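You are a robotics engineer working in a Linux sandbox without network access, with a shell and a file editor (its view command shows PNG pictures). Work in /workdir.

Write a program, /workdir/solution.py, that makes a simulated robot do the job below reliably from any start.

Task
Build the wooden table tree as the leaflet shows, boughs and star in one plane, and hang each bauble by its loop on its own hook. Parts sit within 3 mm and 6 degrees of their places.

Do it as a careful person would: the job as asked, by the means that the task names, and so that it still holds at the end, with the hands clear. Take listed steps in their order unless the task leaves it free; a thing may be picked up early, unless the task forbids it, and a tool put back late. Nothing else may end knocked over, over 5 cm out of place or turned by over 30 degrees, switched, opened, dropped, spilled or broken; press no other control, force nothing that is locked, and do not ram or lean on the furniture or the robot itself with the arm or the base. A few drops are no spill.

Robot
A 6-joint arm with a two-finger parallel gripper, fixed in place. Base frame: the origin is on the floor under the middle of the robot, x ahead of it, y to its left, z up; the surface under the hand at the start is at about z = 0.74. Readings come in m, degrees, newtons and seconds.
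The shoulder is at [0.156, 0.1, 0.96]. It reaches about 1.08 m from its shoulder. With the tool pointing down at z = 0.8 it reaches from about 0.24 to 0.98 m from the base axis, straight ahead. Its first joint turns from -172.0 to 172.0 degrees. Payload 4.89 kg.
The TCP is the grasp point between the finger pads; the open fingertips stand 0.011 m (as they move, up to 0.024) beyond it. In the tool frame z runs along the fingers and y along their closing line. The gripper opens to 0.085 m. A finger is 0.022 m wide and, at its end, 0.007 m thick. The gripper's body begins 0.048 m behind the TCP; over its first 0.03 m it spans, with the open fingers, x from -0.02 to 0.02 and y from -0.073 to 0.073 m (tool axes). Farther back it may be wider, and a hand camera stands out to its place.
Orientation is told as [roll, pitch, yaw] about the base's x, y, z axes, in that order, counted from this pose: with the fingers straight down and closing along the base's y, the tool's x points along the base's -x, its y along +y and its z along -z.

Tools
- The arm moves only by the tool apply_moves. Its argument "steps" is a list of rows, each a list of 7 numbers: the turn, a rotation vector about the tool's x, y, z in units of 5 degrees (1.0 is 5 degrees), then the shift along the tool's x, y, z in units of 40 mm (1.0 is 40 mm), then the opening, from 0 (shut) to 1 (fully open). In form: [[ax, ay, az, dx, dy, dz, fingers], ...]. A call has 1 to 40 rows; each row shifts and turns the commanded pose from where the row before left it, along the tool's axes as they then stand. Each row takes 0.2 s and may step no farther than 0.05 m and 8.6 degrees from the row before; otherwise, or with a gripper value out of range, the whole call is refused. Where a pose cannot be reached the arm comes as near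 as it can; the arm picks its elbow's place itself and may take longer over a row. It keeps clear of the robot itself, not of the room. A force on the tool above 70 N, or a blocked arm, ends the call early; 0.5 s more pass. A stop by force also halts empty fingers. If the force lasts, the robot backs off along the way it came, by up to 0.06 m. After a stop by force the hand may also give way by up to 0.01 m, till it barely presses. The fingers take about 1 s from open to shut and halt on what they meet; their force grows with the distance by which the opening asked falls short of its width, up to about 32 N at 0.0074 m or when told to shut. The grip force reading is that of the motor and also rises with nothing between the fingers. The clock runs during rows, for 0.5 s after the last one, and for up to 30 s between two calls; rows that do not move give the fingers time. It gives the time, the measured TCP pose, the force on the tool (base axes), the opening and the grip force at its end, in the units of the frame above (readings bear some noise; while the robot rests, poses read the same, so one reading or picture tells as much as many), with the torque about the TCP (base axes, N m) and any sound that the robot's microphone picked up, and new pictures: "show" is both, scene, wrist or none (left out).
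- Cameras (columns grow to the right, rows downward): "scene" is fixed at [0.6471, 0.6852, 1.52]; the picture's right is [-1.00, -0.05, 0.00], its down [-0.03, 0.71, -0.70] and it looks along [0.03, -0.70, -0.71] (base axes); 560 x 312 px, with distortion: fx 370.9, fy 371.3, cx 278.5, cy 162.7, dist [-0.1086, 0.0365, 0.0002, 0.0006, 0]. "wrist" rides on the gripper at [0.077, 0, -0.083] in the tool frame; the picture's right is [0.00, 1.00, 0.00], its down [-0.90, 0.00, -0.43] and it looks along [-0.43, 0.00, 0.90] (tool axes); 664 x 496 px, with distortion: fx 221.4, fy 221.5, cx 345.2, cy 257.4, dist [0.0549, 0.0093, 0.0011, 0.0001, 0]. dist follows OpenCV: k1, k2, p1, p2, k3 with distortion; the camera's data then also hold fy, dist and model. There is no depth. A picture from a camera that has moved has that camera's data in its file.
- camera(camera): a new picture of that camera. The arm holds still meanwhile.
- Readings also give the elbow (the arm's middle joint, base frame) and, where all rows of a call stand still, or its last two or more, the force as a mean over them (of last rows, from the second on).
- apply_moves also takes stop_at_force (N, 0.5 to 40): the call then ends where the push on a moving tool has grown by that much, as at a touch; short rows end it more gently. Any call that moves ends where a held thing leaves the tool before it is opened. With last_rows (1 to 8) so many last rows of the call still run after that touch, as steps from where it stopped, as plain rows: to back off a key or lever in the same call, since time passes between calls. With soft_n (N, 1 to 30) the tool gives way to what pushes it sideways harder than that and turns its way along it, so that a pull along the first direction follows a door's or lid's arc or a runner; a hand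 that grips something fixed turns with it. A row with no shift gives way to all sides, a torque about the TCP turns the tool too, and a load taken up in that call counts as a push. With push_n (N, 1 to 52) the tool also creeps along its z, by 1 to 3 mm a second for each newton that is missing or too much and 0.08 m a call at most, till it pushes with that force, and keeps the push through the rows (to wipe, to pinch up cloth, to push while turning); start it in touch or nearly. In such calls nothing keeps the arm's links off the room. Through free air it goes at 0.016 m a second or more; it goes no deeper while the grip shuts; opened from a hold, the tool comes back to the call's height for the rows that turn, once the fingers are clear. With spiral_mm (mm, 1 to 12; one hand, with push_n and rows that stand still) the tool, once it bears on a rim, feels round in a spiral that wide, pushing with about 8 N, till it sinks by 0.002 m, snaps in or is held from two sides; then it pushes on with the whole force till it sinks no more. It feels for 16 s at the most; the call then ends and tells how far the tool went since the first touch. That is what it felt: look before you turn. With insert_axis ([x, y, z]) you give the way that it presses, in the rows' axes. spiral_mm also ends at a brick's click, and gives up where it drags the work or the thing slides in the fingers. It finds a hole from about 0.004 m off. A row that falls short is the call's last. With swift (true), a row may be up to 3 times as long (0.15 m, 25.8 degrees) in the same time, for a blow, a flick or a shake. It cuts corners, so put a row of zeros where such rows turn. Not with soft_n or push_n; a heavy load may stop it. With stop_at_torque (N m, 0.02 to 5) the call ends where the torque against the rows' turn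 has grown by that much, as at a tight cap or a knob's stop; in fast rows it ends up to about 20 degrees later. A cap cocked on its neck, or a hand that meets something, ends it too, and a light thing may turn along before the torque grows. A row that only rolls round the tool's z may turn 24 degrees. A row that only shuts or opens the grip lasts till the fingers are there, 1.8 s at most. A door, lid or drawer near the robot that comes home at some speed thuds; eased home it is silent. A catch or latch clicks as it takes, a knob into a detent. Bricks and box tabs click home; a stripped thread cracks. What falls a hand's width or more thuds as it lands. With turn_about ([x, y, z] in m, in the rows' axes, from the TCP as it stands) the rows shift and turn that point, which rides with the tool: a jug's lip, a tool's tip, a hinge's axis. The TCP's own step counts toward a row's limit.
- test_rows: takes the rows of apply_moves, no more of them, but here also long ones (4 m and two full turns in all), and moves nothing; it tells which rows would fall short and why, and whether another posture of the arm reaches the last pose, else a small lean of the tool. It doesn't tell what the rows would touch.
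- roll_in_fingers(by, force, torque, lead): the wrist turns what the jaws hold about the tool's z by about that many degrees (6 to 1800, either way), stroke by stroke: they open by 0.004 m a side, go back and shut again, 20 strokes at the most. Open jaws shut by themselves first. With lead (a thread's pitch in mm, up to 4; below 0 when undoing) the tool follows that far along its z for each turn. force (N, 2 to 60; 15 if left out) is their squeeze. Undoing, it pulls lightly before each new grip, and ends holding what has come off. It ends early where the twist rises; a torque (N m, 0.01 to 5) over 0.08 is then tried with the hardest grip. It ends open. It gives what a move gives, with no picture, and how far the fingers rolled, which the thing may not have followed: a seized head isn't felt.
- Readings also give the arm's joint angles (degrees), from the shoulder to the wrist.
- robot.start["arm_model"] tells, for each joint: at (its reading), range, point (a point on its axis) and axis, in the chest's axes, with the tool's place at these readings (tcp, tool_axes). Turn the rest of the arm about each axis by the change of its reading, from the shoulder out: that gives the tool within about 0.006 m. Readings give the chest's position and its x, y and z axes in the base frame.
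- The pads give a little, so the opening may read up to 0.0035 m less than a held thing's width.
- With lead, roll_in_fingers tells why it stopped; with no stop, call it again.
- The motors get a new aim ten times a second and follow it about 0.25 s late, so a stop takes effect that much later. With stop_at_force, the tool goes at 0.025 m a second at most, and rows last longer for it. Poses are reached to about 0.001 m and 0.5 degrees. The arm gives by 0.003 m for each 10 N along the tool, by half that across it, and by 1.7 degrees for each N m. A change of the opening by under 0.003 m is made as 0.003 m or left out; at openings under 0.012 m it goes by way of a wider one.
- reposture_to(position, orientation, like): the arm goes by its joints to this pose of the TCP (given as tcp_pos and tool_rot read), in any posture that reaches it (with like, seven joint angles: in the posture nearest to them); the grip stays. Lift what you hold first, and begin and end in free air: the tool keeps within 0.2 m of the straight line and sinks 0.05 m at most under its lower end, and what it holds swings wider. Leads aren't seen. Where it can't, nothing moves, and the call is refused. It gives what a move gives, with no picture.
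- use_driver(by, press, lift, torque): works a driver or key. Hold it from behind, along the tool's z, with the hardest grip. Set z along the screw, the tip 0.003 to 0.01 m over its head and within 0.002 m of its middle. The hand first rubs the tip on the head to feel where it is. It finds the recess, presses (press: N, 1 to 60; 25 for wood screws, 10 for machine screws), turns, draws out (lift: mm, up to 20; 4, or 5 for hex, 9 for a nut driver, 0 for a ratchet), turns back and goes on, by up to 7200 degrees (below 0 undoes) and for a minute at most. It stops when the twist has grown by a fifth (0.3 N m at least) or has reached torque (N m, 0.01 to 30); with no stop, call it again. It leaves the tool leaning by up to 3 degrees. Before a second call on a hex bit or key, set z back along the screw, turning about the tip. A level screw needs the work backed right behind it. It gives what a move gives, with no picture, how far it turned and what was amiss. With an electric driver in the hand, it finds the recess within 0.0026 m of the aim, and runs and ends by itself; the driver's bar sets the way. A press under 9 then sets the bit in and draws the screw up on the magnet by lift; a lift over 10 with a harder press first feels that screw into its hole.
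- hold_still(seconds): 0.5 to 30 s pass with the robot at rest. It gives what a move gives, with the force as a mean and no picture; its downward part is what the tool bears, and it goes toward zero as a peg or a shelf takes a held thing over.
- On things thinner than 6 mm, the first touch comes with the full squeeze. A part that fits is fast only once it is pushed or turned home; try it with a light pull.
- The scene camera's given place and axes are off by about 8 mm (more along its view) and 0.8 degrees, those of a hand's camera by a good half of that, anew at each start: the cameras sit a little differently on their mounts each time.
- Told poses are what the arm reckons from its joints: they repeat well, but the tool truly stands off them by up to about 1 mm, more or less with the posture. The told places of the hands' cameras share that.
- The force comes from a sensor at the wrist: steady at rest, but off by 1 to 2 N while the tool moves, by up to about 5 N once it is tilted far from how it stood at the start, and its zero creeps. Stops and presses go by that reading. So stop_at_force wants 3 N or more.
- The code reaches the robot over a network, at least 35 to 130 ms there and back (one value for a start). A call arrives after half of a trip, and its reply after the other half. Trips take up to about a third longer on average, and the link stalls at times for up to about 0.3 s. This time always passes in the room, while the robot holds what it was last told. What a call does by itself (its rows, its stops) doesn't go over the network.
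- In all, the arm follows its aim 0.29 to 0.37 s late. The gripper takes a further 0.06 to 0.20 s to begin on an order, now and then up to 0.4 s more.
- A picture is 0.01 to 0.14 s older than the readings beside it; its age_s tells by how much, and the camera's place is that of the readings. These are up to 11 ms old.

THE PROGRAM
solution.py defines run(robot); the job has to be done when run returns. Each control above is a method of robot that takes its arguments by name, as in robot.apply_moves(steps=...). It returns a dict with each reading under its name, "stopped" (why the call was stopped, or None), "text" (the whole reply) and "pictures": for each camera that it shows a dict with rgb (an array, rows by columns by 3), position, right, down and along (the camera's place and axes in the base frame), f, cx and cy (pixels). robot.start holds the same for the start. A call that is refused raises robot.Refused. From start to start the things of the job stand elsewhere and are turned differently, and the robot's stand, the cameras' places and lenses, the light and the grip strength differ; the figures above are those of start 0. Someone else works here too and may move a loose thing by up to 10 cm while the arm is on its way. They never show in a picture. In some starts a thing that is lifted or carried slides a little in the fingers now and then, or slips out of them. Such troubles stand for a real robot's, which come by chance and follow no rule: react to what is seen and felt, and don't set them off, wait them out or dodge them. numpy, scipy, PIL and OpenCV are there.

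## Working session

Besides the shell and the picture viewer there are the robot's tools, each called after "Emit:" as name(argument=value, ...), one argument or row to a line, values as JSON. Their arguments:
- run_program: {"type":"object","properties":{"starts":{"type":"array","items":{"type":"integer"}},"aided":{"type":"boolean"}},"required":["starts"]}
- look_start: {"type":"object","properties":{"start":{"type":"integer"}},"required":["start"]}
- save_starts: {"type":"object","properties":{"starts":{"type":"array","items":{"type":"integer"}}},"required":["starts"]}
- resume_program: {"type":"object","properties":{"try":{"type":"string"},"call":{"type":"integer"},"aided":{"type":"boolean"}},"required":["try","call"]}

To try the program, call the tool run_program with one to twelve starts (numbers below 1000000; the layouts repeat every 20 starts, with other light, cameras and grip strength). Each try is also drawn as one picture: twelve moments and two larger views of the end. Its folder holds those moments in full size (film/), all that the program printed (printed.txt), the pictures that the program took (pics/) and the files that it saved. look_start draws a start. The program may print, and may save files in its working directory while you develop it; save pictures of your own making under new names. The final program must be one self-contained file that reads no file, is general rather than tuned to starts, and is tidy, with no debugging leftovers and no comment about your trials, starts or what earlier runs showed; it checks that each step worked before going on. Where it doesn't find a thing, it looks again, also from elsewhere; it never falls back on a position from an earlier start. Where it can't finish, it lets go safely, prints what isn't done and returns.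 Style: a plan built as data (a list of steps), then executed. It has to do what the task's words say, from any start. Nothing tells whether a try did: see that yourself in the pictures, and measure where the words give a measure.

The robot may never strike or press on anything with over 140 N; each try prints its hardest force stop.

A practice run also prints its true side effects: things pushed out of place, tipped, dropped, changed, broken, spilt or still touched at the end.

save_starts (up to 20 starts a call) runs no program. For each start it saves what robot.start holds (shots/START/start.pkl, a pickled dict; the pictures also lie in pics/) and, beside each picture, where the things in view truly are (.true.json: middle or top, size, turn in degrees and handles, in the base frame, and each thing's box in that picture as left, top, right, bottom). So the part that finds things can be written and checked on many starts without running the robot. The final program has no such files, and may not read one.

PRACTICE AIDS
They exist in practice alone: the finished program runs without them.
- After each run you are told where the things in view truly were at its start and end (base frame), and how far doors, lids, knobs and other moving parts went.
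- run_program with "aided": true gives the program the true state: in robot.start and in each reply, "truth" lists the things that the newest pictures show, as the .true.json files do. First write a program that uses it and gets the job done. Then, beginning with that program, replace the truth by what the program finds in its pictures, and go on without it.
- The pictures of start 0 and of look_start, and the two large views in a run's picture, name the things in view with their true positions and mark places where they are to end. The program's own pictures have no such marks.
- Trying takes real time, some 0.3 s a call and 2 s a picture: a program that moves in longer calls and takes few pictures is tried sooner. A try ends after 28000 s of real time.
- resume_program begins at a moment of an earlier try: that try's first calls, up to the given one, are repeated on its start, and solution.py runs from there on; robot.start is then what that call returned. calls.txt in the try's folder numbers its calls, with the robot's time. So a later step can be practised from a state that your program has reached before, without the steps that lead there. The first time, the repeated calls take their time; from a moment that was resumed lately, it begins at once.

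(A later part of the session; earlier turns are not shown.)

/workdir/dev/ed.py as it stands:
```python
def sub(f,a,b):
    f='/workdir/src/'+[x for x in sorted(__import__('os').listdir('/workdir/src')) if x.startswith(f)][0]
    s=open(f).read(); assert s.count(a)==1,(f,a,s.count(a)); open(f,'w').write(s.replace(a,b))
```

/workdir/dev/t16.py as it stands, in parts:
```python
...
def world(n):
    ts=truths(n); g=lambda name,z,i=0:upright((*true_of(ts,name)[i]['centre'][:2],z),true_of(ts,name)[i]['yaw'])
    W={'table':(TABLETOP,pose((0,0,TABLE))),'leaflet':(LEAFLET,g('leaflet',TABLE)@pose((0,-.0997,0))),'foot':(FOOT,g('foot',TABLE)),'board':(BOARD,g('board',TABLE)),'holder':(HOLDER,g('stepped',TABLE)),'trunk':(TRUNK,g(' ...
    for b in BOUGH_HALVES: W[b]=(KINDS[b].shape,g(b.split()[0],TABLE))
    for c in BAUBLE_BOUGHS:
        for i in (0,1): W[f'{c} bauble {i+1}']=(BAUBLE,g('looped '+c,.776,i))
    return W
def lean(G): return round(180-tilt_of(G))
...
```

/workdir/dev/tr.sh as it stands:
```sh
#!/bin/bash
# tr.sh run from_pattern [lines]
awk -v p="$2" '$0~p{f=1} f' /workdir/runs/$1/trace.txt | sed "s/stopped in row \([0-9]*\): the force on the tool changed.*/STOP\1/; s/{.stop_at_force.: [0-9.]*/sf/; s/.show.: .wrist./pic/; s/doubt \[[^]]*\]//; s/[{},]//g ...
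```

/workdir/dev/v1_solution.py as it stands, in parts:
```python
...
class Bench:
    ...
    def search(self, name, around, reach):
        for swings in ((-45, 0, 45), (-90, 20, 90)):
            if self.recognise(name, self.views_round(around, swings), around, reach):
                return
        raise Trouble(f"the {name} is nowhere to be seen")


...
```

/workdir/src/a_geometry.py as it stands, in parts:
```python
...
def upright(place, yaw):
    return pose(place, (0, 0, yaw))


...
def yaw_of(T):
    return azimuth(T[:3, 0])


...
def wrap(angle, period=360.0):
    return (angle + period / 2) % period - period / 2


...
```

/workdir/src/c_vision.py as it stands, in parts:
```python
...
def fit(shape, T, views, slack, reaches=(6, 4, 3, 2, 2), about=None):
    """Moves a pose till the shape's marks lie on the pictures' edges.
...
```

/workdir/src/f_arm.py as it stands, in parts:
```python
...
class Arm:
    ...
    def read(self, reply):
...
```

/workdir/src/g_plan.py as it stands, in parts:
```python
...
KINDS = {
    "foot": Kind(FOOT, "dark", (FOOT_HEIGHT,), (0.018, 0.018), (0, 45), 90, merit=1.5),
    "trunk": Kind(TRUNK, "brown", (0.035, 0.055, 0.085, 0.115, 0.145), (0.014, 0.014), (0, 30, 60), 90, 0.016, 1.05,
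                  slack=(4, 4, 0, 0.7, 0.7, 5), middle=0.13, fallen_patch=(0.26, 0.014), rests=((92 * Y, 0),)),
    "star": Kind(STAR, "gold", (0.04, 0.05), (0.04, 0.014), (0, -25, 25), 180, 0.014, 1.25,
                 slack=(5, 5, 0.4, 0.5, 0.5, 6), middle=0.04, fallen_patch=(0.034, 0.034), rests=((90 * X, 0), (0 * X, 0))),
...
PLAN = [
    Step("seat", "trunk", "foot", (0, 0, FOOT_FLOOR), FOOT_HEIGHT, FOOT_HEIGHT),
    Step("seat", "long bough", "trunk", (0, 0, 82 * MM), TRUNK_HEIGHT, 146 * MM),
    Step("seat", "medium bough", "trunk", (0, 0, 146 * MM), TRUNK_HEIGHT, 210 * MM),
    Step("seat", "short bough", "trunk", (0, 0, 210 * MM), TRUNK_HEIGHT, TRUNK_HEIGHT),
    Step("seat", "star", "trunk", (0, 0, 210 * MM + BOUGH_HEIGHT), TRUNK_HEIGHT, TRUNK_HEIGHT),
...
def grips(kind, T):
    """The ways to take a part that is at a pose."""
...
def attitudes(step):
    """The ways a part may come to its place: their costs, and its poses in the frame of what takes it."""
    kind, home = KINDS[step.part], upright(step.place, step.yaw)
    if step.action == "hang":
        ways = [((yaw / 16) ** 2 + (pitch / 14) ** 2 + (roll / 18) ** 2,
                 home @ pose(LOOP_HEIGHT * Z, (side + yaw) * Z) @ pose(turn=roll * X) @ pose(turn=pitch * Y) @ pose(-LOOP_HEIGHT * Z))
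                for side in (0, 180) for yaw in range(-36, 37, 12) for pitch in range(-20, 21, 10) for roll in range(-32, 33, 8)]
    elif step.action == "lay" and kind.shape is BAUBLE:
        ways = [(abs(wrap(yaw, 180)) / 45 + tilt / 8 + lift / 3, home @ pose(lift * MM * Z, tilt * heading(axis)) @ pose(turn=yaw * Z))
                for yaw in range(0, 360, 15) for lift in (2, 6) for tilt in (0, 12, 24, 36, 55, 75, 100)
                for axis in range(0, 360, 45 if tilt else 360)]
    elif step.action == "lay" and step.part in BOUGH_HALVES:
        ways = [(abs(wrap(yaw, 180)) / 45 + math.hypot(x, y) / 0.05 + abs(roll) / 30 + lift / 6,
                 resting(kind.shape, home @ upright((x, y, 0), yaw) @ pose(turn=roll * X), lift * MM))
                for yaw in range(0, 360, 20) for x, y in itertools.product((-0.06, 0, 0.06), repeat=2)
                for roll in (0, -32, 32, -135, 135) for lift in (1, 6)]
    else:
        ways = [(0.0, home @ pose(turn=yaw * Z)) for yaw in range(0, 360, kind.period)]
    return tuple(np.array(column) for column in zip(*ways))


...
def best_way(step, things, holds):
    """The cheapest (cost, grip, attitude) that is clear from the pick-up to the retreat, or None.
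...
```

Emit:
run_program(
  starts=[80,81,82,83,84,85,86,87,88,89,90,91],
  aided=true,
)

```text
start 80: the program ran to its end; ended at 542 s after 186 calls; force stops 0; side effects: none; picture: runs/027_start80/film.png
truly, at the start (base frame, m): round tree foot middle [0.592, 0.003, 0.758], turned 9.0 degrees; stepped tree trunk middle [0.887, -0.088, 0.878], turned -131.0 degrees; tree star middle [0.521, -0.253, 0.802], turned -133.0 degrees; long fir bough middle [0.908, 0.205, 0.757], turned 148.0 degrees; looped red bauble middle [0.413, -0.109, 0.785], turned -133.0 degrees; looped red bauble middle [0.372, -0.153, 0.785], turned -133.0 degrees; medium fir bough middle [0.799, 0.151, 0.757], turned -26.0 degrees; looped silver bauble middle [0.454, -0.148, 0.785], turned -133.0 degrees; looped silver bauble middle [0.413, -0.192, 0.785], turned -133.0 degrees; short fir bough middle [0.716, 0.101, 0.757], turned -49.0 degrees; looped blue bauble middle [0.495, -0.187, 0.785], turned -133.0 degrees; looped blue bauble middle [0.453, -0.23, 0.785], turned -133.0 degrees; dimpled bauble board middle [0.454, -0.19, 0.753], turned -133.0 degrees; tree leaflet middle [0.724, -0.321, 0.873], turned -131.0 degrees
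truly, at the end (base frame, m): round tree foot middle [0.592, 0.001, 0.758], turned 8.0 degrees; stepped tree trunk middle [0.592, 0.001, 0.879], turned -81.0 degrees; tree star middle [0.592, 0.001, 1.026], turned 99.0 degrees; long fir bough middle [0.592, 0.002, 0.845], turned 100.0 degrees; looped red bauble middle [0.57, 0.124, 0.81], turned 101.0 degrees; looped red bauble middle [0.614, -0.121, 0.81], turned -81.0 degrees; medium fir bough middle [0.592, 0.002, 0.909], turned -80.0 degrees; looped silver bauble middle [0.575, 0.093, 0.875], turned 98.0 degrees; looped silver bauble middle [0.608, -0.09, 0.874], turned -82.0 degrees; short fir bough middle [0.592, 0.002, 0.973], turned 99.0 degrees; looped blue bauble middle [0.602, -0.059, 0.938], turned -81.0 degrees; looped blue bauble middle [0.582, 0.062, 0.938], turned 98.0 degrees; dimpled bauble board middle [0.454, -0.19, 0.753], turned -133.0 degrees; tree leaflet middle [0.724, -0.321, 0.873], turned -131.0 degrees
The tree is built and its baubles hang.

start 81: the program ran to its end; ended at 585 s after 187 calls; force stops 0; side effects: none; picture: runs/027_start81/film.png
truly, at the start (base frame, m): round tree foot middle [0.526, 0.037, 0.758], turned -34.0 degrees; stepped tree trunk middle [0.888, 0.033, 0.878], turned -116.0 degrees; tree star middle [0.475, -0.221, 0.802], turned -138.0 degrees; long fir bough middle [0.888, 0.288, 0.757], turned -69.0 degrees; looped red bauble middle [0.378, -0.07, 0.785], turned -138.0 degrees; looped red bauble middle [0.333, -0.11, 0.785], turned -138.0 degrees; medium fir bough middle [0.807, 0.21, 0.757], turned -48.0 degrees; looped silver bauble middle [0.415, -0.111, 0.785], turned -138.0 degrees; looped silver bauble middle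 [0.371, -0.152, 0.785], turned -138.0 degrees; short fir bough middle [0.694, 0.175, 0.757], turned -84.0 degrees; looped blue bauble middle [0.453, -0.153, 0.785], turned -138.0 degrees; looped blue bauble middle [0.409, -0.193, 0.785], turned -138.0 degrees; dimpled bauble board middle [0.413, -0.153, 0.753], turned -138.0 degrees
truly, at the end (base frame, m): round tree foot middle [0.526, 0.036, 0.758], turned -36.0 degrees; stepped tree trunk middle [0.526, 0.036, 0.879], turned -126.0 degrees; tree star middle [0.526, 0.036, 1.026], turned 143.0 degrees; long fir bough middle [0.526, 0.036, 0.845], turned -36.0 degrees; looped red bauble middle [0.425, 0.11, 0.81], turned -22.0 degrees; looped red bauble middle [0.628, -0.037, 0.81], turned 145.0 degrees; medium fir bough middle [0.526, 0.037, 0.909], turned -36.0 degrees; looped silver bauble middle [0.45, 0.09, 0.874], turned 141.0 degrees; looped silver bauble middle [0.601, -0.018, 0.874], turned -49.0 degrees; short fir bough middle [0.526, 0.036, 0.973], turned -36.0 degrees; looped blue bauble middle [0.476, 0.072, 0.938], turned 143.0 degrees; looped blue bauble middle [0.576, 0.001, 0.938], turned -36.0 degrees; dimpled bauble board middle [0.413, -0.153, 0.753], turned -138.0 degrees; tree leaflet middle [0.759, -0.269, 0.873], turned -144.0 degrees
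The tree is built and its baubles hang.

start 82: the program ran to its end; ended at 566 s after 186 calls; force stops 0; side effects: none; picture: runs/027_start82/film.png
truly, at the start (base frame, m): round tree foot middle [0.62, -0.054, 0.758], turned -74.0 degrees; stepped tree trunk middle [0.805, 0.011, 0.878], turned -133.0 degrees; tree star middle [0.563, -0.31, 0.802], turned -135.0 degrees; long fir bough middle [0.856, 0.173, 0.757], turned -51.0 degrees; looped red bauble middle [0.459, -0.165, 0.785], turned -135.0 degrees; looped red bauble middle [0.416, -0.207, 0.785], turned -135.0 degrees; medium fir bough middle [0.77, 0.167, 0.757], turned -45.0 degrees; looped silver bauble middle [0.498, -0.204, 0.785], turned -135.0 degrees; looped silver bauble middle [0.456, -0.247, 0.785], turned -135.0 degrees; short fir bough middle [0.662, 0.164, 0.757], turned -59.0 degrees; looped blue bauble middle [0.538, -0.243, 0.785], turned -135.0 degrees; looped blue bauble middle [0.496, -0.286, 0.785], turned -135.0 degrees; trunk holder block middle [0.805, 0.011, 0.755], turned -133.0 degrees
truly, at the end (base frame, m): round tree foot middle [0.62, -0.054, 0.758], turned -75.0 degrees; stepped tree trunk middle [0.62, -0.054, 0.879], turned -76.0 degrees; tree star middle [0.62, -0.054, 1.026], turned 103.0 degrees; long fir bough middle [0.62, -0.054, 0.845], turned -76.0 degrees; looped red bauble middle [0.59, 0.067, 0.81], turned 103.0 degrees; looped red bauble middle [0.65, -0.175, 0.81], turned -76.0 degrees; medium fir bough middle [0.62, -0.054, 0.909], turned -76.0 degrees; looped silver bauble middle [0.598, 0.035, 0.874], turned 105.0 degrees; looped silver bauble middle [0.642, -0.145, 0.874], turned -76.0 degrees; short fir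 bough middle [0.62, -0.054, 0.973], turned -76.0 degrees; looped blue bauble middle [0.606, 0.004, 0.938], turned 104.0 degrees; looped blue bauble middle [0.635, -0.113, 0.938], turned -77.0 degrees; dimpled bauble board middle [0.499, -0.246, 0.753], turned -135.0 degrees; tree leaflet middle [0.796, -0.291, 0.873], turned -135.0 degrees; trunk holder block middle [0.805, 0.011, 0.755], turned -133.0 degrees
The tree is built and its baubles hang.

start 83: the program ran to its end; ended at 680 s after 190 calls; force stops 0; side effects: none; picture: runs/027_start83/film.png
truly, at the start (base frame, m): round tree foot middle [0.73, -0.077, 0.758], turned 106.0 degrees; stepped tree trunk middle [0.938, 0.016, 0.878], turned -138.0 degrees; tree star middle [0.569, -0.226, 0.802], turned -121.0 degrees; long fir bough middle [0.993, 0.19, 0.757], turned 107.0 degrees; looped red bauble middle [0.432, -0.111, 0.785], turned -121.0 degrees; looped red bauble middle [0.402, -0.162, 0.785], turned -121.0 degrees; medium fir bough middle [0.807, 0.197, 0.757], turned -50.0 degrees; looped silver bauble middle [0.48, -0.139, 0.785], turned -121.0 degrees; looped silver bauble middle [0.45, -0.191, 0.785], turned -121.0 degrees; short fir bough middle [0.627, 0.098, 0.757], turned 60.0 degrees; looped blue bauble middle [0.529, -0.167, 0.785], turned -121.0 degrees; looped blue bauble middle [0.498, -0.219, 0.785], turned -121.0 degrees
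truly, at the end (base frame, m): round tree foot middle [0.73, -0.077, 0.758], turned 106.0 degrees; stepped tree trunk middle [0.73, -0.077, 0.879], turned -164.0 degrees; tree star middle [0.73, -0.077, 1.026], turned -166.0 degrees; long fir bough middle [0.73, -0.077, 0.845], turned -165.0 degrees; looped red bauble middle [0.609, -0.109, 0.81], turned -165.0 degrees; looped red bauble middle [0.849, -0.046, 0.81], turned 54.0 degrees; medium fir bough middle [0.73, -0.077, 0.909], turned 15.0 degrees; looped silver bauble middle [0.64, -0.102, 0.874], turned -162.0 degrees; looped silver bauble middle [0.819, -0.053, 0.874], turned 17.0 degrees; short fir bough middle [0.73, -0.077, 0.973], turned 15.0 degrees; looped blue bauble middle [0.789, -0.061, 0.938], turned 15.0 degrees; looped blue bauble middle [0.671, -0.093, 0.938], turned -165.0 degrees; tree leaflet middle [0.869, -0.275, 0.873], turned -135.0 degrees; dimpled bauble board middle [0.49, -0.18, 0.753], turned -121.0 degrees; trunk holder block middle [0.938, 0.016, 0.755], turned -138.0 degrees
The tree is built and its baubles hang.

start 84: the program ran to its end; ended at 581 s after 191 calls; force stops 0; side effects: none; picture: runs/027_start84/film.png
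truly, at the start (base frame, m): round tree foot middle [0.578, -0.181, 0.758], turned -24.0 degrees; stepped tree trunk middle [0.857, -0.097, 0.878], turned -136.0 degrees; tree star middle [0.509, -0.408, 0.802], turned -130.0 degrees; long fir bough middle [0.783, 0.116, 0.757], turned 138.0 degrees; looped red bauble middle [0.392, -0.272, 0.785], turned -130.0 degrees; looped red bauble middle [0.354, -0.318, 0.785], turned -130.0 degrees; medium fir bough middle [0.705, 0.085, 0.757], turned -63.0 degrees; looped silver bauble middle [0.435, -0.308, 0.785], turned -130.0 degrees; looped silver bauble middle [0.397, -0.354, 0.785], turned -130.0 degrees; short fir bough middle [0.664, -0.001, 0.757], turned -40.0 degrees; looped blue bauble middle [0.478, -0.343, 0.785], turned -130.0 degrees; looped blue bauble middle [0.44, -0.39, 0.785], turned -130.0 degrees; tree leaflet middle [0.761, -0.397, 0.873], turned -135.0 degrees; dimpled bauble board middle [0.438, -0.349, 0.753], turned -130.0 degrees
truly, at the end (base frame, m): round tree foot middle [0.579, -0.181, 0.758], turned -25.0 degrees; stepped tree trunk middle [0.579, -0.181, 0.879], turned -115.0 degrees; tree star middle [0.579, -0.182, 1.026], turned 65.0 degrees; long fir bough middle [0.579, -0.181, 0.845], turned -116.0 degrees; looped red bauble middle [0.524, -0.293, 0.81], turned -115.0 degrees; looped red bauble middle [0.634, -0.069, 0.81], turned -116.0 degrees; medium fir bough middle [0.579, -0.181, 0.909], turned 64.0 degrees; looped silver bauble middle [0.539, -0.265, 0.874], turned -116.0 degrees; looped silver bauble middle [0.619, -0.098, 0.874], turned -115.0 degrees; short fir bough middle [0.579, -0.182, 0.973], turned 65.0 degrees; looped blue bauble middle [0.553, -0.236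, 0.938], turned -114.0 degrees; looped blue bauble middle [0.605, -0.126, 0.938], turned 65.0 degrees; dimpled bauble board middle [0.439, -0.35, 0.753], turned -130.0 degrees; tree leaflet middle [0.761, -0.397, 0.873], turned -135.0 degrees
The tree is built and its baubles hang.

start 85: the program ran to its end; ended at 571 s after 186 calls; force stops 0; side effects: none; picture: runs/027_start85/film.png
truly, at the start (base frame, m): round tree foot middle [0.33, -0.472, 0.758], turned 138.0 degrees; stepped tree trunk middle [0.524, -0.571, 0.878], turned -151.0 degrees; tree star middle [0.132, -0.665, 0.802], turned -173.0 degrees; long fir bough middle [0.723, -0.547, 0.757], turned -113.0 degrees; looped red bauble middle [0.14, -0.486, 0.785], turned -173.0 degrees; looped red bauble middle [0.08, -0.493, 0.785], turned -173.0 degrees; medium fir bough middle [0.63, -0.469, 0.757], turned -90.0 degrees; looped silver bauble middle [0.147, -0.542, 0.785], turned -173.0 degrees; looped silver bauble middle [0.087, -0.549, 0.785], turned -173.0 degrees; short fir bough middle [0.533, -0.404, 0.757], turned 72.0 degrees; looped blue bauble middle [0.153, -0.597, 0.785], turned -173.0 degrees; looped blue bauble middle [0.094, -0.605, 0.785], turned -173.0 degrees
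truly, at the end (base frame, m): round tree foot middle [0.33, -0.472, 0.758], turned 138.0 degrees; stepped tree trunk middle [0.33, -0.472, 0.879], turned -133.0 degrees; tree star middle [0.33, -0.472, 1.026], turned -44.0 degrees; long fir bough middle [0.33, -0.472, 0.845], turned -44.0 degrees; looped red bauble middle [0.24, -0.386, 0.81], turned -57.0 degrees; looped red bauble middle [0.42, -0.558, 0.81], turned 133.0 degrees; medium fir bough middle [0.33, -0.472, 0.909], turned -44.0 degrees; looped silver bauble middle [0.263, -0.407, 0.874], turned 135.0 degrees; looped silver bauble middle [0.397, -0.536, 0.874], turned 138.0 degrees; short fir bough middle [0.33, -0.472, 0.973], turned 136.0 degrees; looped blue bauble middle [0.286, -0.43, 0.938], turned 136.0 degrees; looped blue bauble middle [0.374, -0.514, 0.939], turned 138.0 degrees; dimpled bauble board middle [0.12, -0.575, 0.753], turned -173.0 degrees
The tree is built and its baubles hang.

start 86: the program ran to its end; ended at 568 s after 187 calls; force stops 0; side effects: none; picture: runs/027_start86/film.png
truly, at the start (base frame, m): round tree foot middle [0.629, -0.082, 0.758], turned -87.0 degrees; stepped tree trunk middle [0.852, 0.022, 0.878], turned -142.0 degrees; tree star middle [0.487, -0.27, 0.802], turned -144.0 degrees; long fir bough middle [0.843, 0.248, 0.757], turned -41.0 degrees; looped red bauble middle [0.408, -0.109, 0.785], turned -144.0 degrees; looped red bauble middle [0.359, -0.144, 0.785], turned -144.0 degrees; medium fir bough middle [0.752, 0.176, 0.757], turned 124.0 degrees; looped silver bauble middle [0.441, -0.155, 0.785], turned -144.0 degrees; looped silver bauble middle [0.392, -0.19, 0.785], turned -144.0 degrees; short fir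 bough middle [0.692, 0.15, 0.757], turned -44.0 degrees; looped blue bauble middle [0.474, -0.2, 0.785], turned -144.0 degrees; looped blue bauble middle [0.425, -0.235, 0.785], turned -144.0 degrees; dimpled bauble board middle [0.434, -0.196, 0.753], turned -144.0 degrees; tree leaflet middle [0.781, -0.294, 0.873], turned -135.0 degrees
truly, at the end (base frame, m): round tree foot middle [0.629, -0.083, 0.758], turned -87.0 degrees; stepped tree trunk middle [0.629, -0.083, 0.879], turned -178.0 degrees; tree star middle [0.629, -0.083, 1.026], turned 90.0 degrees; long fir bough middle [0.629, -0.083, 0.845], turned -88.0 degrees; looped red bauble middle [0.624, 0.043, 0.81], turned -88.0 degrees; looped red bauble middle [0.633, -0.207, 0.81], turned 92.0 degrees; medium fir bough middle [0.629, -0.083, 0.909], turned 92.0 degrees; looped silver bauble middle [0.626, 0.01, 0.874], turned 92.0 degrees; looped silver bauble middle [0.633, -0.175, 0.874], turned -87.0 degrees; short fir bough middle [0.629, -0.082, 0.973], turned -88.0 degrees; looped blue bauble middle [0.628, -0.022, 0.939], turned 91.0 degrees; looped blue bauble middle [0.631, -0.142, 0.938], turned -88.0 degrees; dimpled bauble board middle [0.434, -0.196, 0.753], turned -144.0 degrees; tree leaflet middle [0.781, -0.294, 0.873], turned -135.0 degrees
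The tree is built and its baubles hang.

start 87: the program ran to its end; ended at 609 s after 189 calls; force stops 0; side effects: none; picture: runs/027_start87/film.png
truly, at the start (base frame, m): round tree foot middle [0.554, -0.084, 0.758], turned -19.0 degrees; stepped tree trunk middle [0.833, -0.005, 0.878], turned -152.0 degrees; tree star middle [0.475, -0.347, 0.802], turned -131.0 degrees; long fir bough middle [0.832, 0.209, 0.757], turned 111.0 degrees; looped red bauble middle [0.361, -0.209, 0.785], turned -131.0 degrees; looped red bauble middle [0.321, -0.254, 0.785], turned -131.0 degrees; medium fir bough middle [0.713, 0.158, 0.757], turned -32.0 degrees; looped silver bauble middle [0.403, -0.246, 0.785], turned -131.0 degrees; looped silver bauble middle [0.364, -0.291, 0.785], turned -131.0 degrees; short fir bough middle [0.654, 0.04, 0.757], turned -36.0 degrees; looped blue bauble middle [0.445, -0.282, 0.785], turned -131.0 degrees; looped blue bauble middle [0.406, -0.328, 0.785], turned -131.0 degrees
truly, at the end (base frame, m): round tree foot middle [0.556, -0.084, 0.758], turned -21.0 degrees; stepped tree trunk middle [0.556, -0.084, 0.879], turned -110.0 degrees; tree star middle [0.556, -0.084, 1.026], turned -110.0 degrees; long fir bough middle [0.556, -0.084, 0.845], turned -110.0 degrees; looped red bauble middle [0.512, -0.201, 0.81], turned -110.0 degrees; looped red bauble middle [0.598, 0.034, 0.81], turned -113.0 degrees; medium fir bough middle [0.555, -0.084, 0.909], turned 70.0 degrees; looped silver bauble middle [0.524, -0.171, 0.874], turned -113.0 degrees; looped silver bauble middle [0.587, 0.004, 0.874], turned -114.0 degrees; short fir bough middle [0.556, -0.084, 0.973], turned -110.0 degrees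; looped blue bauble middle [0.576, -0.027, 0.938], turned 70.0 degrees; looped blue bauble middle [0.535, -0.141, 0.938], turned 70.0 degrees; dimpled bauble board middle [0.405, -0.287, 0.753], turned -131.0 degrees; tree leaflet middle [0.73, -0.344, 0.873], turned -137.0 degrees
The tree is built and its baubles hang.

start 88: the program ran to its end; ended at 634 s after 191 calls; force stops 0; side effects: none; picture: runs/027_start88/film.png
truly, at the start (base frame, m): round tree foot middle [0.647, -0.014, 0.758], turned -138.0 degrees; stepped tree trunk middle [0.945, -0.034, 0.878], turned -142.0 degrees; tree star middle [0.488, -0.224, 0.802], turned -145.0 degrees; long fir bough middle [0.859, 0.256, 0.757], turned -52.0 degrees; looped red bauble middle [0.411, -0.062, 0.785], turned -145.0 degrees; looped red bauble middle [0.362, -0.097, 0.785], turned -145.0 degrees; medium fir bough middle [0.83, 0.171, 0.757], turned -55.0 degrees; looped silver bauble middle [0.443, -0.108, 0.785], turned -145.0 degrees; looped silver bauble middle [0.394, -0.142, 0.785], turned -145.0 degrees; short fir bough middle [0.692, 0.141, 0.757], turned -58.0 degrees; looped blue bauble middle [0.475, -0.154, 0.785], turned -145.0 degrees; looped blue bauble middle [0.426, -0.188, 0.785], turned -145.0 degrees
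truly, at the end (base frame, m): round tree foot middle [0.647, -0.014, 0.758], turned -138.0 degrees; stepped tree trunk middle [0.647, -0.014, 0.879], turned -48.0 degrees; tree star middle [0.647, -0.015, 1.026], turned -138.0 degrees; long fir bough middle [0.647, -0.014, 0.845], turned 42.0 degrees; looped red bauble middle [0.554, -0.097, 0.81], turned 44.0 degrees; looped red bauble middle [0.741, 0.068, 0.81], turned -139.0 degrees; medium fir bough middle [0.647, -0.015, 0.909], turned 41.0 degrees; looped silver bauble middle [0.578, -0.076, 0.874], turned -137.0 degrees; looped silver bauble middle [0.716, 0.047, 0.874], turned -140.0 degrees; short fir bough middle [0.647, -0.015, 0.973], turned 41.0 degrees; looped blue bauble middle [0.602, -0.055, 0.938], turned -139.0 degrees; looped blue bauble middle [0.693, 0.025, 0.938], turned 40.0 degrees; tree leaflet middle [0.746, -0.241, 0.873], turned -128.0 degrees; dimpled bauble board middle [0.435, -0.149, 0.753], turned -145.0 degrees
The tree is built and its baubles hang.

start 89: the program ran to its end; ended at 609 s after 191 calls; force stops 0; side effects: none; picture: runs/027_start89/film.png
truly, at the start (base frame, m): round tree foot middle [0.633, -0.119, 0.758], turned -68.0 degrees; stepped tree trunk middle [0.822, -0.041, 0.878], turned -130.0 degrees; tree star middle [0.539, -0.307, 0.802], turned -137.0 degrees; long fir bough middle [0.893, 0.156, 0.757], turned -38.0 degrees; looped red bauble middle [0.44, -0.158, 0.785], turned -137.0 degrees; looped red bauble middle [0.396, -0.199, 0.785], turned -137.0 degrees; medium fir bough middle [0.813, 0.114, 0.757], turned -29.0 degrees; looped silver bauble middle [0.478, -0.199, 0.785], turned -137.0 degrees; looped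 silver bauble middle [0.435, -0.24, 0.785], turned -137.0 degrees; short fir bough middle [0.581, 0.084, 0.757], turned 29.0 degrees; looped blue bauble middle [0.517, -0.24, 0.785], turned -137.0 degrees; looped blue bauble middle [0.473, -0.281, 0.785], turned -137.0 degrees; trunk holder block middle [0.822, -0.041, 0.755], turned -130.0 degrees
truly, at the end (base frame, m): round tree foot middle [0.633, -0.119, 0.758], turned -68.0 degrees; stepped tree trunk middle [0.633, -0.119, 0.879], turned -68.0 degrees; tree star middle [0.633, -0.119, 1.026], turned -158.0 degrees; long fir bough middle [0.633, -0.119, 0.845], turned 22.0 degrees; looped red bauble middle [0.517, -0.165, 0.81], turned -158.0 degrees; looped red bauble middle [0.748, -0.072, 0.81], turned -156.0 degrees; medium fir bough middle [0.633, -0.119, 0.909], turned 22.0 degrees; looped silver bauble middle [0.547, -0.154, 0.874], turned -157.0 degrees; looped silver bauble middle [0.719, -0.084, 0.874], turned 24.0 degrees; short fir bough middle [0.633, -0.118, 0.973], turned 22.0 degrees; looped blue bauble middle [0.689, -0.096, 0.938], turned 20.0 degrees; looped blue bauble middle [0.576, -0.141, 0.938], turned -160.0 degrees; dimpled bauble board middle [0.476, -0.241, 0.753], turned -137.0 degrees; tree leaflet middle [0.796, -0.291, 0.873], turned -135.0 degrees; trunk holder block middle [0.821, -0.041, 0.755], turned -130.0 degrees
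The tree is built and its baubles hang.

start 90: the program ran to its end; ended at 647 s after 196 calls; force stops 0; side effects: none; picture: runs/027_start90/film.png
truly, at the start (base frame, m): round tree foot middle [0.553, -0.127, 0.758], turned -51.0 degrees; stepped tree trunk middle [0.899, -0.095, 0.878], turned -107.0 degrees; tree star middle [0.453, -0.309, 0.802], turned -135.0 degrees; long fir bough middle [0.965, 0.091, 0.757], turned -46.0 degrees; looped red bauble middle [0.348, -0.163, 0.785], turned -135.0 degrees; looped red bauble middle [0.306, -0.206, 0.785], turned -135.0 degrees; medium fir bough middle [0.782, 0.116, 0.757], turned 164.0 degrees; looped silver bauble middle [0.388, -0.203, 0.785], turned -135.0 degrees; looped silver bauble middle [0.346, -0.245, 0.785], turned -135.0 degrees; short fir bough middle [0.715, 0.008, 0.757], turned -36.0 degrees; looped blue bauble middle [0.428, -0.242, 0.785], turned -135.0 degrees; looped blue bauble middle [0.385, -0.285, 0.785], turned -135.0 degrees; dimpled bauble board middle [0.387, -0.244, 0.753], turned -135.0 degrees; tree leaflet middle [0.737, -0.367, 0.873], turned -139.0 degrees
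truly, at the end (base frame, m): round tree foot middle [0.552, -0.127, 0.758], turned -51.0 degrees; stepped tree trunk middle [0.552, -0.127, 0.879], turned -141.0 degrees; tree star middle [0.552, -0.127, 1.026], turned -140.0 degrees; long fir bough middle [0.552, -0.127, 0.845], turned 39.0 degrees; looped red bauble middle [0.456, -0.206, 0.81], turned -141.0 degrees; looped red bauble middle [0.648, -0.048, 0.81], turned 40.0 degrees; medium fir bough middle [0.552, -0.127, 0.909], turned -141.0 degrees; looped silver bauble middle [0.48, -0.186, 0.874], turned -141.0 degrees; looped silver bauble middle [0.624, -0.068, 0.874], turned 38.0 degrees; short fir bough middle [0.552, -0.127, 0.973], turned -140.0 degrees; looped blue bauble middle [0.599, -0.089, 0.938], turned 38.0 degrees; looped blue bauble middle [0.505, -0.166, 0.938], turned -140.0 degrees; dimpled bauble board middle [0.387, -0.244, 0.753], turned -135.0 degrees; tree leaflet middle [0.737, -0.367, 0.873], turned -139.0 degrees
The tree is built and its baubles hang.

start 91: the program ran to its end; ended at 545 s after 183 calls; force stops 0; side effects: none; picture: runs/027_start91/film.png
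truly, at the start (base frame, m): round tree foot middle [0.653, -0.209, 0.758], turned 177.0 degrees; stepped tree trunk middle [0.888, -0.113, 0.878], turned -172.0 degrees; tree star middle [0.526, -0.384, 0.802], turned -137.0 degrees; long fir bough middle [0.942, 0.04, 0.757], turned -55.0 degrees; looped red bauble middle [0.428, -0.234, 0.785], turned -137.0 degrees; looped red bauble middle [0.384, -0.275, 0.785], turned -137.0 degrees; medium fir bough middle [0.761, 0.076, 0.757], turned -45.0 degrees; looped silver bauble middle [0.466, -0.275, 0.785], turned -137.0 degrees; looped silver bauble middle [0.422, -0.316, 0.785], turned -137.0 degrees; short fir bough middle [0.696, 0.013, 0.757], turned 168.0 degrees; looped blue bauble middle [0.504, -0.316, 0.785], turned -137.0 degrees; looped blue bauble middle [0.46, -0.357, 0.785], turned -137.0 degrees; dimpled bauble board middle [0.463, -0.317, 0.753], turned -137.0 degrees
truly, at the end (base frame, m): round tree foot middle [0.653, -0.209, 0.758], turned 177.0 degrees; stepped tree trunk middle [0.653, -0.209, 0.879], turned 176.0 degrees; tree star middle [0.653, -0.209, 1.026], turned 85.0 degrees; long fir bough middle [0.654, -0.209, 0.845], turned -94.0 degrees; looped red bauble middle [0.663, -0.085, 0.81], turned 84.0 degrees; looped red bauble middle [0.644, -0.334, 0.81], turned -94.0 degrees; medium fir bough middle [0.653, -0.209, 0.909], turned -95.0 degrees; looped silver bauble middle [0.662, -0.117, 0.874], turned 85.0 degrees; looped silver bauble middle [0.645, -0.302, 0.874], turned -95.0 degrees; short fir bough middle [0.653, -0.209, 0.973], turned 85.0 degrees; looped blue bauble middle [0.658, -0.149, 0.938], turned 85.0 degrees; looped blue bauble middle [0.648, -0.27,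 0.938], turned -95.0 degrees; dimpled bauble board middle [0.463, -0.317, 0.753], turned -137.0 degrees; tree leaflet middle [0.774, -0.431, 0.873], turned -136.0 degrees
The tree is built and its baubles hang.
```

```bash
cd /workdir; cat src/*.py > backup/v5.py; grep -h "way hang" runs/027_*/trace.txt runs/024_*/trace.txt | grep -v "att \[ *0\. *0\. *\(0\|-\?180\)\.\]" | sed 's/  */ /g' | awk '{k=$3$4$5; print}' | uniq | cut -c11-110 | awk 'NR%2==0' | head -50; bash dev/tr.sh 027_start83 "== take red bauble" 70 | grep -E "way|load|==" | head -24; cat dev/t16.py
```

```text
red bauble 2 cost 0.49 lean 30 grip [-4.89 0. 18.03] att [8. 0. 0.] 0.4s
silver bauble 2 cost 0.45 lean 30 grip [ 4.89 0. 18.03] att [ -0. -12.56 179.56] 0.8s
silver bauble 2 cost 0.65 lean 31 grip [ 5.11 -3.01 17.48] att [ 0. 0. 168.] 0.3s
blue bauble 2 cost 0.29 lean 32 grip [ 5.41 -2.86 17.64] att [ -0. -12.56 179.56] 0.1s
red bauble 2 cost 3.20 lean 25 grip [ 3.39 0. 18.16] att [ 17.82 33. 161.94] 28.6s
red bauble 2 cost 2.95 lean 26 grip [ 3.41 0.03 18.04] att [ 17.82 33. 161.94] 0.4s
silver bauble 2 cost 0.54 lean 25 grip [ 3.39 0. 18.16] att [ -0. -12.56 179.56] 1.1s
silver bauble 2 cost 0.30 lean 25 grip [ 2.86 -0.03 18.42] att [ -0. -12.56 179.56] 0.2s
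silver bauble 2 cost 0.26 lean 31 grip [-5.64 1.73 16.43] att [8. 0. 0.] 0.1s
red bauble 2 cost 0.45 lean 30 grip [-4.89 0. 18.03] att [8. 0. 0.] 0.5s
red bauble 2 cost 0.27 lean 31 grip [-5.77 0.22 18.52] att [8. 0. 0.] 0.3s
silver bauble 2 cost 0.45 lean 30 grip [-4.89 0. 18.03] att [8. 0. 0.] 0.9s
silver bauble 2 cost 0.76 lean 31 grip [-5.31 1.43 17.59] att [-7.98 -9.98 0.7 ] 0.2s
red bauble 2 cost 1.90 lean 40 grip [-7.45 -2.71 17.17] att [8. 0. 0.] 8.5s
red bauble 2 cost 2.61 lean 45 grip [-8.14 -4.7 16.45] att [8. 0. 0.] 20.4s
red bauble 2 cost 0.28 lean 46 grip [-8.04 -4.79 16.67] att [8. 0. 0.] 0.2s
red bauble 1 cost 0.71 lean 30 grip [ 4.89 -0. 18.03] att [ 0. 10. 0.] 1.6s
red bauble 1 cost 0.54 lean 30 grip [ 5.94 -0.13 18.45] att [ 0. 10. 0.] 0.2s
red bauble 2 cost 1.14 lean 35 grip [ 6.32 -1.11 17.7 ] att [ 0. 12.56 179.56] 8.8s
red bauble 2 cost 0.29 lean 36 grip [ 7.29 -1.32 19.01] att [ 0. 12.56 179.56] 0.2s
red bauble 2 cost 0.27 lean 20 grip [ 2.57 -0.92 16.77] att [ -0. -12.56 179.56] 0.5s
red bauble 2 cost 0.79 lean 31 grip [-4.2 -0.03 16.58] att [ 7.98 -9.98 -0.7 ] 0.2s
silver bauble 2 cost 0.79 lean 30 grip [ 4.89 0. 18.03] att [-15.69 0. 179.32] 1.2s
silver bauble 2 cost 0.58 lean 30 grip [ 4.07 -0.26 16.61] att [-15.69 0. 179.32] 0.2s
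red bauble 2 cost 3.20 lean 25 grip [ 3.39 0. 18.16] att [ 17.82 33. 161.94] 18.6s
red bauble 2 cost 2.95 lean 24 grip [ 3.71 -0.1 18.95] att [ 17.82 33. 161.94] 0.3s
silver bauble 2 cost 0.54 lean 25 grip [ 3.39 0. 18.16] att [ -0. -12.56 179.56] 1.1s
silver bauble 2 cost 0.26 lean 31 grip [-4.74 1.92 17.94] att [8. 0. 0.] 0.1s
red bauble 1 cost 0.51 lean 25 grip [-3.39 0. 18.16] att [ 0. 12.56 179.56] 0.4s
red bauble 1 cost 0.25 lean 26 grip [-3.41 -2.77 17.91] att [ 0. 12.56 179.56] 0.3s
blue bauble 1 cost 1.68 lean 25 grip [-3.27 -0.88 18.16] att [ 0. 0. 168.] 0.7s
red bauble 2 cost 0.46 lean 30 grip [-4.89 0. 18.03] att [8. 0. 0.] 2.4s
red bauble 2 cost 0.27 lean 30 grip [-5.51 -0.3 18.01] att [8. 0. 0.] 0.7s
silver bauble 2 cost 0.46 lean 30 grip [ 4.89 -0. 18.03] att [ -0. -12.56 179.56] 0.4s
silver bauble 2 cost 0.27 lean 30 grip [ 4.92 -0.16 18.61] att [ -0. -12.56 179.56] 0.2s
red bauble 2 cost 0.80 lean 35 grip [-6.42 0. 17.7 ] att [8. 0. 0.] 1.2s
red bauble 2 cost 0.28 lean 35 grip [-6.94 0.06 18.19] att [8. 0. 0.] 0.2s
silver bauble 2 cost 0.46 lean 30 grip [ 4.89 0. 18.03] att [ 0. 12.56 179.56] 1.9s
== take red bauble 1 after #108
 way hang red bauble 1 cost 0.18 lean 30 grip [ 4.89 -0. 18.03] att [0. 0. 0.] 0.7s
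== hang red bauble 1 after #113
 way hang red bauble 1 cost 0.01 lean 30 grip [ 4.74 -0.1 17.82] att [0. 0. 0.] 0.3s
 load [-0.34 -0.07 1.15] [ 5.98 -0.27 -0.32]
 way hang red bauble 1 cost 0.00 lean 31 grip [ 5.16 1.74 16.55] att [0. 0. 0.] 0.2s
 load [0.1 0.14 0.29] [-0.33 -0.02 0.12]
 load [-0.08 -0.15 -0.4 ] [ 0.46 -0.01 -0.48]
== let_go red bauble 1 after #118
 way hang red bauble 2 cost 3.20 lean 25 grip [ 3.39 0. 18.16] att [ 17.82 33. 161.94] 28.6s
== take red bauble 2 after #120
 way hang red bauble 2 cost 3.20 lean 25 grip [ 3.39 0. 18.16] att [ 17.82 33. 161.94] 28.8s
== hang red bauble 2 after #125
 way hang red bauble 2 cost 2.95 lean 26 grip [ 3.41 0.03 18.04] att [ 17.82 33. 161.94] 0.4s
 load [1.05 0.33 0.95] [ 6.62 -0.43 0.89]
== follow long bough after #127
 way hang red bauble 2 cost 5.86 lean 27 grip [ 2.5 1.64 16.99] att [ -24. -50.11 -165.01] 0.4s
 load [ 0.36 -0.44 -0.13] [-0.12 -0.41 0.17]
 load [-0.16 -0.16 -0.22] [ 0.18 -0.19 -0.47]
exec(open('/workdir/dev/tools.py').read())
import time
def world(n):
    ts=truths(n); g=lambda name,z,i=0:upright((*true_of(ts,name)[i]['centre'][:2],z),true_of(ts,name)[i]['yaw'])
    W={'table':(TABLETOP,pose((0,0,TABLE))),'leaflet':(LEAFLET,g('leaflet',TABLE)@pose((0,-.0997,0))),'foot':(FOOT,g('foot',TABLE)),'board':(BOARD,g('board',TABLE)),'holder':(HOLDER,g('stepped',TABLE)),'trunk':(TRUNK,g('stepped',.745)),'star':(STAR,g('star',.766))}
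    for b in BOUGH_HALVES: W[b]=(KINDS[b].shape,g(b.split()[0],TABLE))
    for c in BAUBLE_BOUGHS:
        for i in (0,1): W[f'{c} bauble {i+1}']=(BAUBLE,g('looped '+c,.776,i))
    return W
def lean(G): return round(180-tilt_of(G))
if __name__=='__main__':
  for n in range(int(sys.argv[1]),20,2):
    best=None
    for plane in (0,90):
        W=world(n); out=f'{n:2d} {plane:2d} '; t0=time.time(); tot=0
        for s in PLAN:
            k=KINDS[s.part]; w=best_way(s,W,grips(k,W[s.part][1])); tot+=100 if w is None else w[0]**2
            out+=(' --      ' if w is None else f'{w[0]:4.1f}({lean(w[1].tool)}'+(f',{-w[1].tool[0,3]*1000:.0f})' if 'bough' in s.part else ')'))
            W[s.part]=(k.shape,W[s.onto][1]@upright(s.place,plane if s.part=='trunk' else 0))
        out+=f' {time.time()-t0:.1f}s'
        if best is None or tot<best[0]: best=(tot,out)
    print(best[1])
```

```bash
cd /workdir; cat > /tmp/e.py <<'EOF'
exec(open('dev/ed.py').read())
sub('g_','''[((yaw / 16) ** 2 + (pitch / 14) ** 2''','''[((yaw / 8) ** 2 + (pitch / 14) ** 2''')
sub('g_','''for yaw in range(-36, 37, 12) for pitch''','''for yaw in (0, -5, 5, -12, 12, -22, 22, -34, 34)
                for pitch''')
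EOF
python /tmp/e.py; cat > dev/t51.py <<'EOF'
exec(open('/workdir/dev/t16.py').read().split("if __name__")[0])
for n in range(int(sys.argv[1]),20,2):
    best=None; t0=time.time()
    for plane in (0,90):
        W=world(n); out=f'{n:2d} {plane:2d} '; tot=0
        for s in PLAN:
            k=KINDS[s.part]; w=best_way(s,W,grips(k,W[s.part][1])); tot+=100 if w is None else w[0]**2
            if w is None: out+=' -- '
            elif s.action=='hang':
                y,r,p=Rotation.from_matrix(w[2][:3,:3]).as_euler('ZXY',degrees=True)
                out+=f' {w[0]:.1f}'+(f'(g{wrap(yaw_of(w[1].tool),180):.0f} l{lean(w[1].tool)} y{wrap(y,180):.0f} r{r:.0f} p{p:.0f})' if w[0]>.4 else '')
            W[s.part]=(k.shape,W[s.onto][1]@upright(s.place,plane if s.part=='trunk' else 0))
        if best is None or tot<best[0]: best=(tot,out)
    print(best[1],f'{time.time()-t0:.0f}s',flush=True)
EOF
python dev/t51.py 0 > /tmp/o0 & python dev/t51.py 1 > /tmp/o1; wait; cat /tmp/o0 /tmp/o1
```

```text
 0 90  0.2 0.2 0.2 0.2 0.2 0.2 11s
 2  0  0.8(g-0 l20 y0 r8 p0) 0.2 0.2 0.2 0.2 0.2 10s
 4 90  0.2 0.2 0.2 0.2 0.2 0.2 38s
 6 90  0.6(g0 l25 y0 r-8 p0) 0.3 0.5(g-0 l30 y0 r8 p0) 0.2 0.5(g-0 l30 y0 r8 p0) 0.2 7s
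 8  0  0.2 1.9(g20 l40 y0 r8 p0) 0.2 0.3 0.2 0.2 49s
10 90  1.2(g-10 l35 y0 r-8 p0) 0.7(g-0 l30 y0 r0 p10) 0.3 0.2 0.3 0.2 25s
12 90  0.3 0.2 0.3 0.2 0.3 0.2 16s
14  0  0.2 0.2 0.2 0.2 0.2 0.2 31s
16 90  0.2 0.9(g0 l30 y0 r-8 p10) 0.2 0.2 0.2 0.2 34s
18 90  0.8(g-0 l30 y0 r0 p10) 0.2 0.5(g-0 l30 y0 r8 p0) 0.2 0.3 0.2 43s
 1  0  0.9(g0 l20 y0 r8 p0) 0.4(g0 l30 y0 r-8 p0) 0.4(g-0 l30 y0 r-8 p0) 0.2 0.4(g-0 l30 y0 r-8 p0) 0.2 11s
 3 90  0.2 2.0(g0 l25 y-5 r16 p-10) 0.2 0.5(g0 l25 y0 r-8 p0) 0.2 0.3 46s
 5  0  0.6(g0 l20 y0 r0 p0) 0.3 0.3 0.3 0.2 0.3 6s
 7 90  0.4(g-0 l30 y0 r-8 p0) 0.2 0.4(g-0 l30 y0 r-8 p0) 0.2 0.2 0.2 37s
 9 90  2.5(g-10 l25 y-5 r16 p-10) 0.2 0.3 0.2 0.3 0.2 37s
11 90  0.8(g0 l20 y0 r8 p0) 0.2 0.2 0.2 0.2 0.2 21s
13  0  0.5(g0 l25 y0 r8 p0) 0.2 0.2 0.2 1.7(g20 l40 y0 r0 p0) 0.2 23s
15 90  0.5(g-0 l30 y0 r-8 p0) 0.2 0.5(g-0 l30 y0 r-8 p0) 0.2 0.2 0.2 33s
17  0  0.2 0.2 0.2 0.2 0.3 0.3 34s
19  0  0.6(g0 l35 y0 r0 p0) 0.2 0.5(g0 l25 y0 r8 p0) 0.2 0.3 0.2 113s
```

```bash
cd /workdir; bash dev/tr.sh 027_start83 "== hang red bauble 2" 26; grep -c "== follow\|== seek" runs/027_*/trace.txt | grep -v ":0"; cat > dev/sup.py <<'EOF'
import sys,re,glob,collections,numpy as np
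# lowest supports by context
D=collections.defaultdict(list)
for f in sorted(sum((glob.glob(f'/workdir/runs/{p}*/trace.txt') for p in sys.argv[1:]),[])):
    ctx=''; pend=None
    for l in open(f):
        if l.startswith('=='): ctx=l.split()[1]
        m=re.match(r'\s+fit(\d+) (.*?) v(\d) sup ([\d.]+)',l)
        if m and m[2]!='BALL':
            e=(float(m[4]),f.split('/')[3].replace('_start',':'),int(m[1]))
            shape='bough' if 'bough' in m[2] else m[2]
            inhand=abs(float(re.search(r'-> \[\s*(\S+)\s+(\S+)\s+([^\]\s]+)',l)[3]))<400
            if inhand: pend=(ctx,shape,'hand',m[3]),max(e,pend[1]) if pend else e
            else: D[ctx,shape,'',m[3]].append(e)
        if l.startswith('  load') and pend: D[pend[0]].append(pend[1]); pend=None
for k,v in sorted(D.items()):
    v.sort(); print(' '.join(k),len(v),'med',v[len(v)//2][0],' '.join(f'{a}({r}/{i})' for a,r,i in v[:3]))
EOF
python dev/sup.py 027 024
```

```text
== hang red bauble 2 after #125
 way hang red bauble 2 cost 2.95 lean 26 grip [ 3.41 0.03 18.04] att [ 17.82 33. 161.94] 0.4s
 #126 t=444.1 40r [789.8 19.5 960.3] F[0.3 0.0 0.0] gap 0.0277 
 #127 t=447.5 13r pic [882.1 33.9 893.4] F[0.1 -0.3 1.2] gap 0.0277 
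 fit78 BAUBLE v1 sup 0.72 moved [0.71 0.3 0.74] [ 6.35 -0.27 0.85] -> [ 5.03 -0.3 16.77] yaw -0.66 up [-24.77 6.38]
 fit79 BALL v1 sup 0.81 moved [0.6 0.32 0.64] [ 0. 0. -0.] -> [ 4.97 -0.32 16.91] yaw 0.26 up [-24.7 0.05]
 fit80 BAUBLE v1 sup 0.85 moved [0.45 0.04 0.31] [-0.38 -0.37 0.91] -> [ 5.23 -0.32 16.43] yaw -0.70 up [-24.9 6.66]
 load [1.05 0.33 0.95] [ 6.62 -0.43 0.89]
 fit81 long bough v1 sup 0.58 moved [-0.04 -0.17 -0. ] [ 0. -0.08 0.17] -> [730.58 -76.36 828.24] yaw -165.25 up [-0.26 1.21]
== follow long bough after #127
 #128 t=454.3 28r pic [ 789.4 51.2 1176.2] F[0.0 0.3 -0.4] gap 0.0277 
 #129 t=456.9 9r pic [ 671.1 51.1 1176.3] F[0.1 -0.2 0.7] gap 0.0277 
 #130 t=459.5 9r pic [ 594.9 -39.9 1176.9] F[0.0 -0.2 1.0] gap 0.0277 
 fit82 None v3 sup 0.82 moved [ 0.03 -0.36 0.1 ] [-0. 0. -0.11] -> [730.57 -76.57 740.1 ] yaw 16.10 up [-0.09 -0.14]
 way hang red bauble 2 cost 5.86 lean 27 grip [ 2.5 1.64 16.99] att [ -24. -50.11 -165.01] 0.4s
 #131 t=487.5 37r pic [882.3 -31.2 833.8] F[0.5 0.4 0.7] gap 0.0277 
 fit83 BAUBLE v1 sup 0.88 moved [ 0.36 -0.44 -0.13] [-0.12 -0.41 0.17] -> [ 5.64 0.09 16.44] yaw -0.84 up [-25.27 6.55]
 fit84 BALL v1 sup 0.85 moved [ 0.01 -0.42 -0.43] [-0. 0. -0.] -> [ 5.45 0.05 16.86] yaw -0.70 up [-24.9 6.66]
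 fit85 BAUBLE v1 sup 0.88 moved [ 0.31 -0.03 0.26] [-0.15 -0.41 0.27] -> [ 5.62 0.1 16.49] yaw -0.95 up [-25.27 6.51]
 load [ 0.36 -0.44 -0.13] [-0.12 -0.41 0.17]
 #132 t=491.5 15r sf pic [850.6 -38.8 828.4] F[0.5 0.0 1.0] gap 0.0277 
 fit86 BAUBLE v1 sup 0.92 moved [-0.16 -0.16 -0.22] [ 0.18 -0.19 -0.47] -> [ 5.61 0.22 16.72] yaw -0.30 up [-25.43 6.72]
 load [-0.16 -0.16 -0.22] [ 0.18 -0.19 -0.47]
 #133 t=492.9 3r sf [851.1 -39.2 823.9] F[0.7 -0.2 0.7] gap 0.0277 
== let_go red bauble 2 after #133
 #134 t=494.5 2r [851.2 -39.2 824. ] F[0.7 -0.1 0.7] gap 0.0423 
runs/027_start83/trace.txt:1
runs/027_start88/trace.txt:1
runs/027_start90/trace.txt:1
fallen_since BAUBLE  3 120 med 0.74 0.56(027:80/146) 0.58(024:73/147) 0.58(027:90/149)
follow BAUBLE hand 1 2 med 0.92 0.88(027:83/85) 0.92(027:83/86)
follow None  3 6 med 0.82 0.76(024:59/57) 0.77(024:59/61) 0.82(027:83/82)
follow STAR hand 1 2 med 0.92 0.84(024:59/65) 0.92(024:59/67)
follow STAR hand 2 2 med 0.87 0.82(024:59/63) 0.87(024:59/59)
follow TRUNK  1 1 med 0.81 0.81(027:90/3)
follow TRUNK  2 3 med 0.66 0.52(024:59/60) 0.66(024:59/64) 0.83(027:90/2)
follow TRUNK  3 1 med 0.81 0.81(027:90/4)
follow bough  1 2 med 0.85 0.82(027:88/16) 0.85(024:59/16)
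follow bough  2 2 med 0.82 0.8(027:88/15) 0.82(024:59/15)
follow bough  3 2 med 0.86 0.79(027:88/17) 0.86(024:59/17)
hang BAUBLE hand 1 244 med 0.72 0.57(024:65/66) 0.58(024:57/84) 0.59(027:80/110)
hang BAUBLE hand 2 114 med 0.82 0.59(027:88/82) 0.6(027:86/102) 0.63(027:86/118)
hang bough  1 6 med 0.85 0.58(027:83/81) 0.79(024:73/65) 0.83(024:63/80)
hang bough  2 114 med 0.87 0.7(024:73/135) 0.74(024:73/93) 0.76(027:88/111)
let_go BAUBLE  1 120 med 0.78 0.54(024:65/126) 0.55(027:83/87) 0.57(027:88/132)
let_go FOOT  2 20 med 0.8 0.55(024:59/11) 0.7(027:91/9) 0.71(024:57/9)
let_go STAR  2 20 med 0.85 0.77(027:87/58) 0.8(024:75/60) 0.81(027:88/62)
let_go TRUNK  2 100 med 0.84 0.65(024:59/37) 0.69(024:59/49) 0.69(024:78/56)
let_go bough  2 60 med 0.87 0.73(024:73/46) 0.77(027:84/43) 0.78(027:87/46)
seat FOOT  2 20 med 0.9 0.74(024:59/5) 0.81(024:65/5) 0.82(027:82/5)
seat FOOT_HOLE  2 20 med 1.0 0.94(024:65/6) 0.98(027:90/8) 1.0(024:57/5)
seat STAR hand 1 38 med 0.87 0.76(027:82/56) 0.76(027:86/53) 0.76(027:91/53)
seat STAR hand 2 20 med 0.87 0.74(024:57/50) 0.77(027:82/53) 0.78(027:86/50)
seat TRUNK  2 80 med 0.86 0.48(024:59/56) 0.62(024:59/44) 0.63(024:59/20)
seat TRUNK hand 1 41 med 0.9 0.84(027:80/9) 0.86(024:64/9) 0.86(027:88/10)
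seat TRUNK hand 2 20 med 0.88 0.81(027:84/3) 0.81(027:89/3) 0.82(024:64/3)
seat bough hand 1 122 med 0.84 0.71(027:91/19) 0.72(024:78/19) 0.75(024:78/32)
seat bough hand 2 60 med 0.84 0.65(024:57/27) 0.7(024:75/17) 0.7(027:82/40)
take BAUBLE  1 123 med 0.78 0.48(027:84/112) 0.49(024:59/97) 0.5(024:57/118)
take BAUBLE  2 123 med 0.85 0.6(024:59/96) 0.61(024:57/117) 0.61(024:59/124)
take BAUBLE  3 120 med 0.81 0.65(024:59/140) 0.66(024:57/121) 0.68(024:57/135)
take STAR  1 20 med 0.86 0.66(024:65/47) 0.69(024:59/52) 0.71(024:73/48)
take STAR  2 20 med 0.87 0.68(024:73/47) 0.7(024:59/51) 0.79(027:89/49)
take STAR  3 20 med 0.84 0.72(024:73/49) 0.79(024:59/53) 0.79(027:89/51)
take TRUNK  1 19 med 0.84 0.74(024:59/1) 0.74(024:75/1) 0.75(027:84/1)
take TRUNK  2 20 med 0.86 0.5(027:90/0) 0.75(024:59/0) 0.82(024:73/0)
take TRUNK  3 19 med 0.86 0.73(024:59/2) 0.76(027:89/2) 0.77(027:80/2)
take bough  1 58 med 0.83 0.69(024:57/36) 0.73(024:75/26) 0.75(027:87/36)
take bough  2 60 med 0.83 0.12(027:88/13) 0.15(024:59/13) 0.71(024:78/23)
take bough  3 58 med 0.82 0.71(024:65/14) 0.73(024:78/25) 0.75(024:65/26)
```

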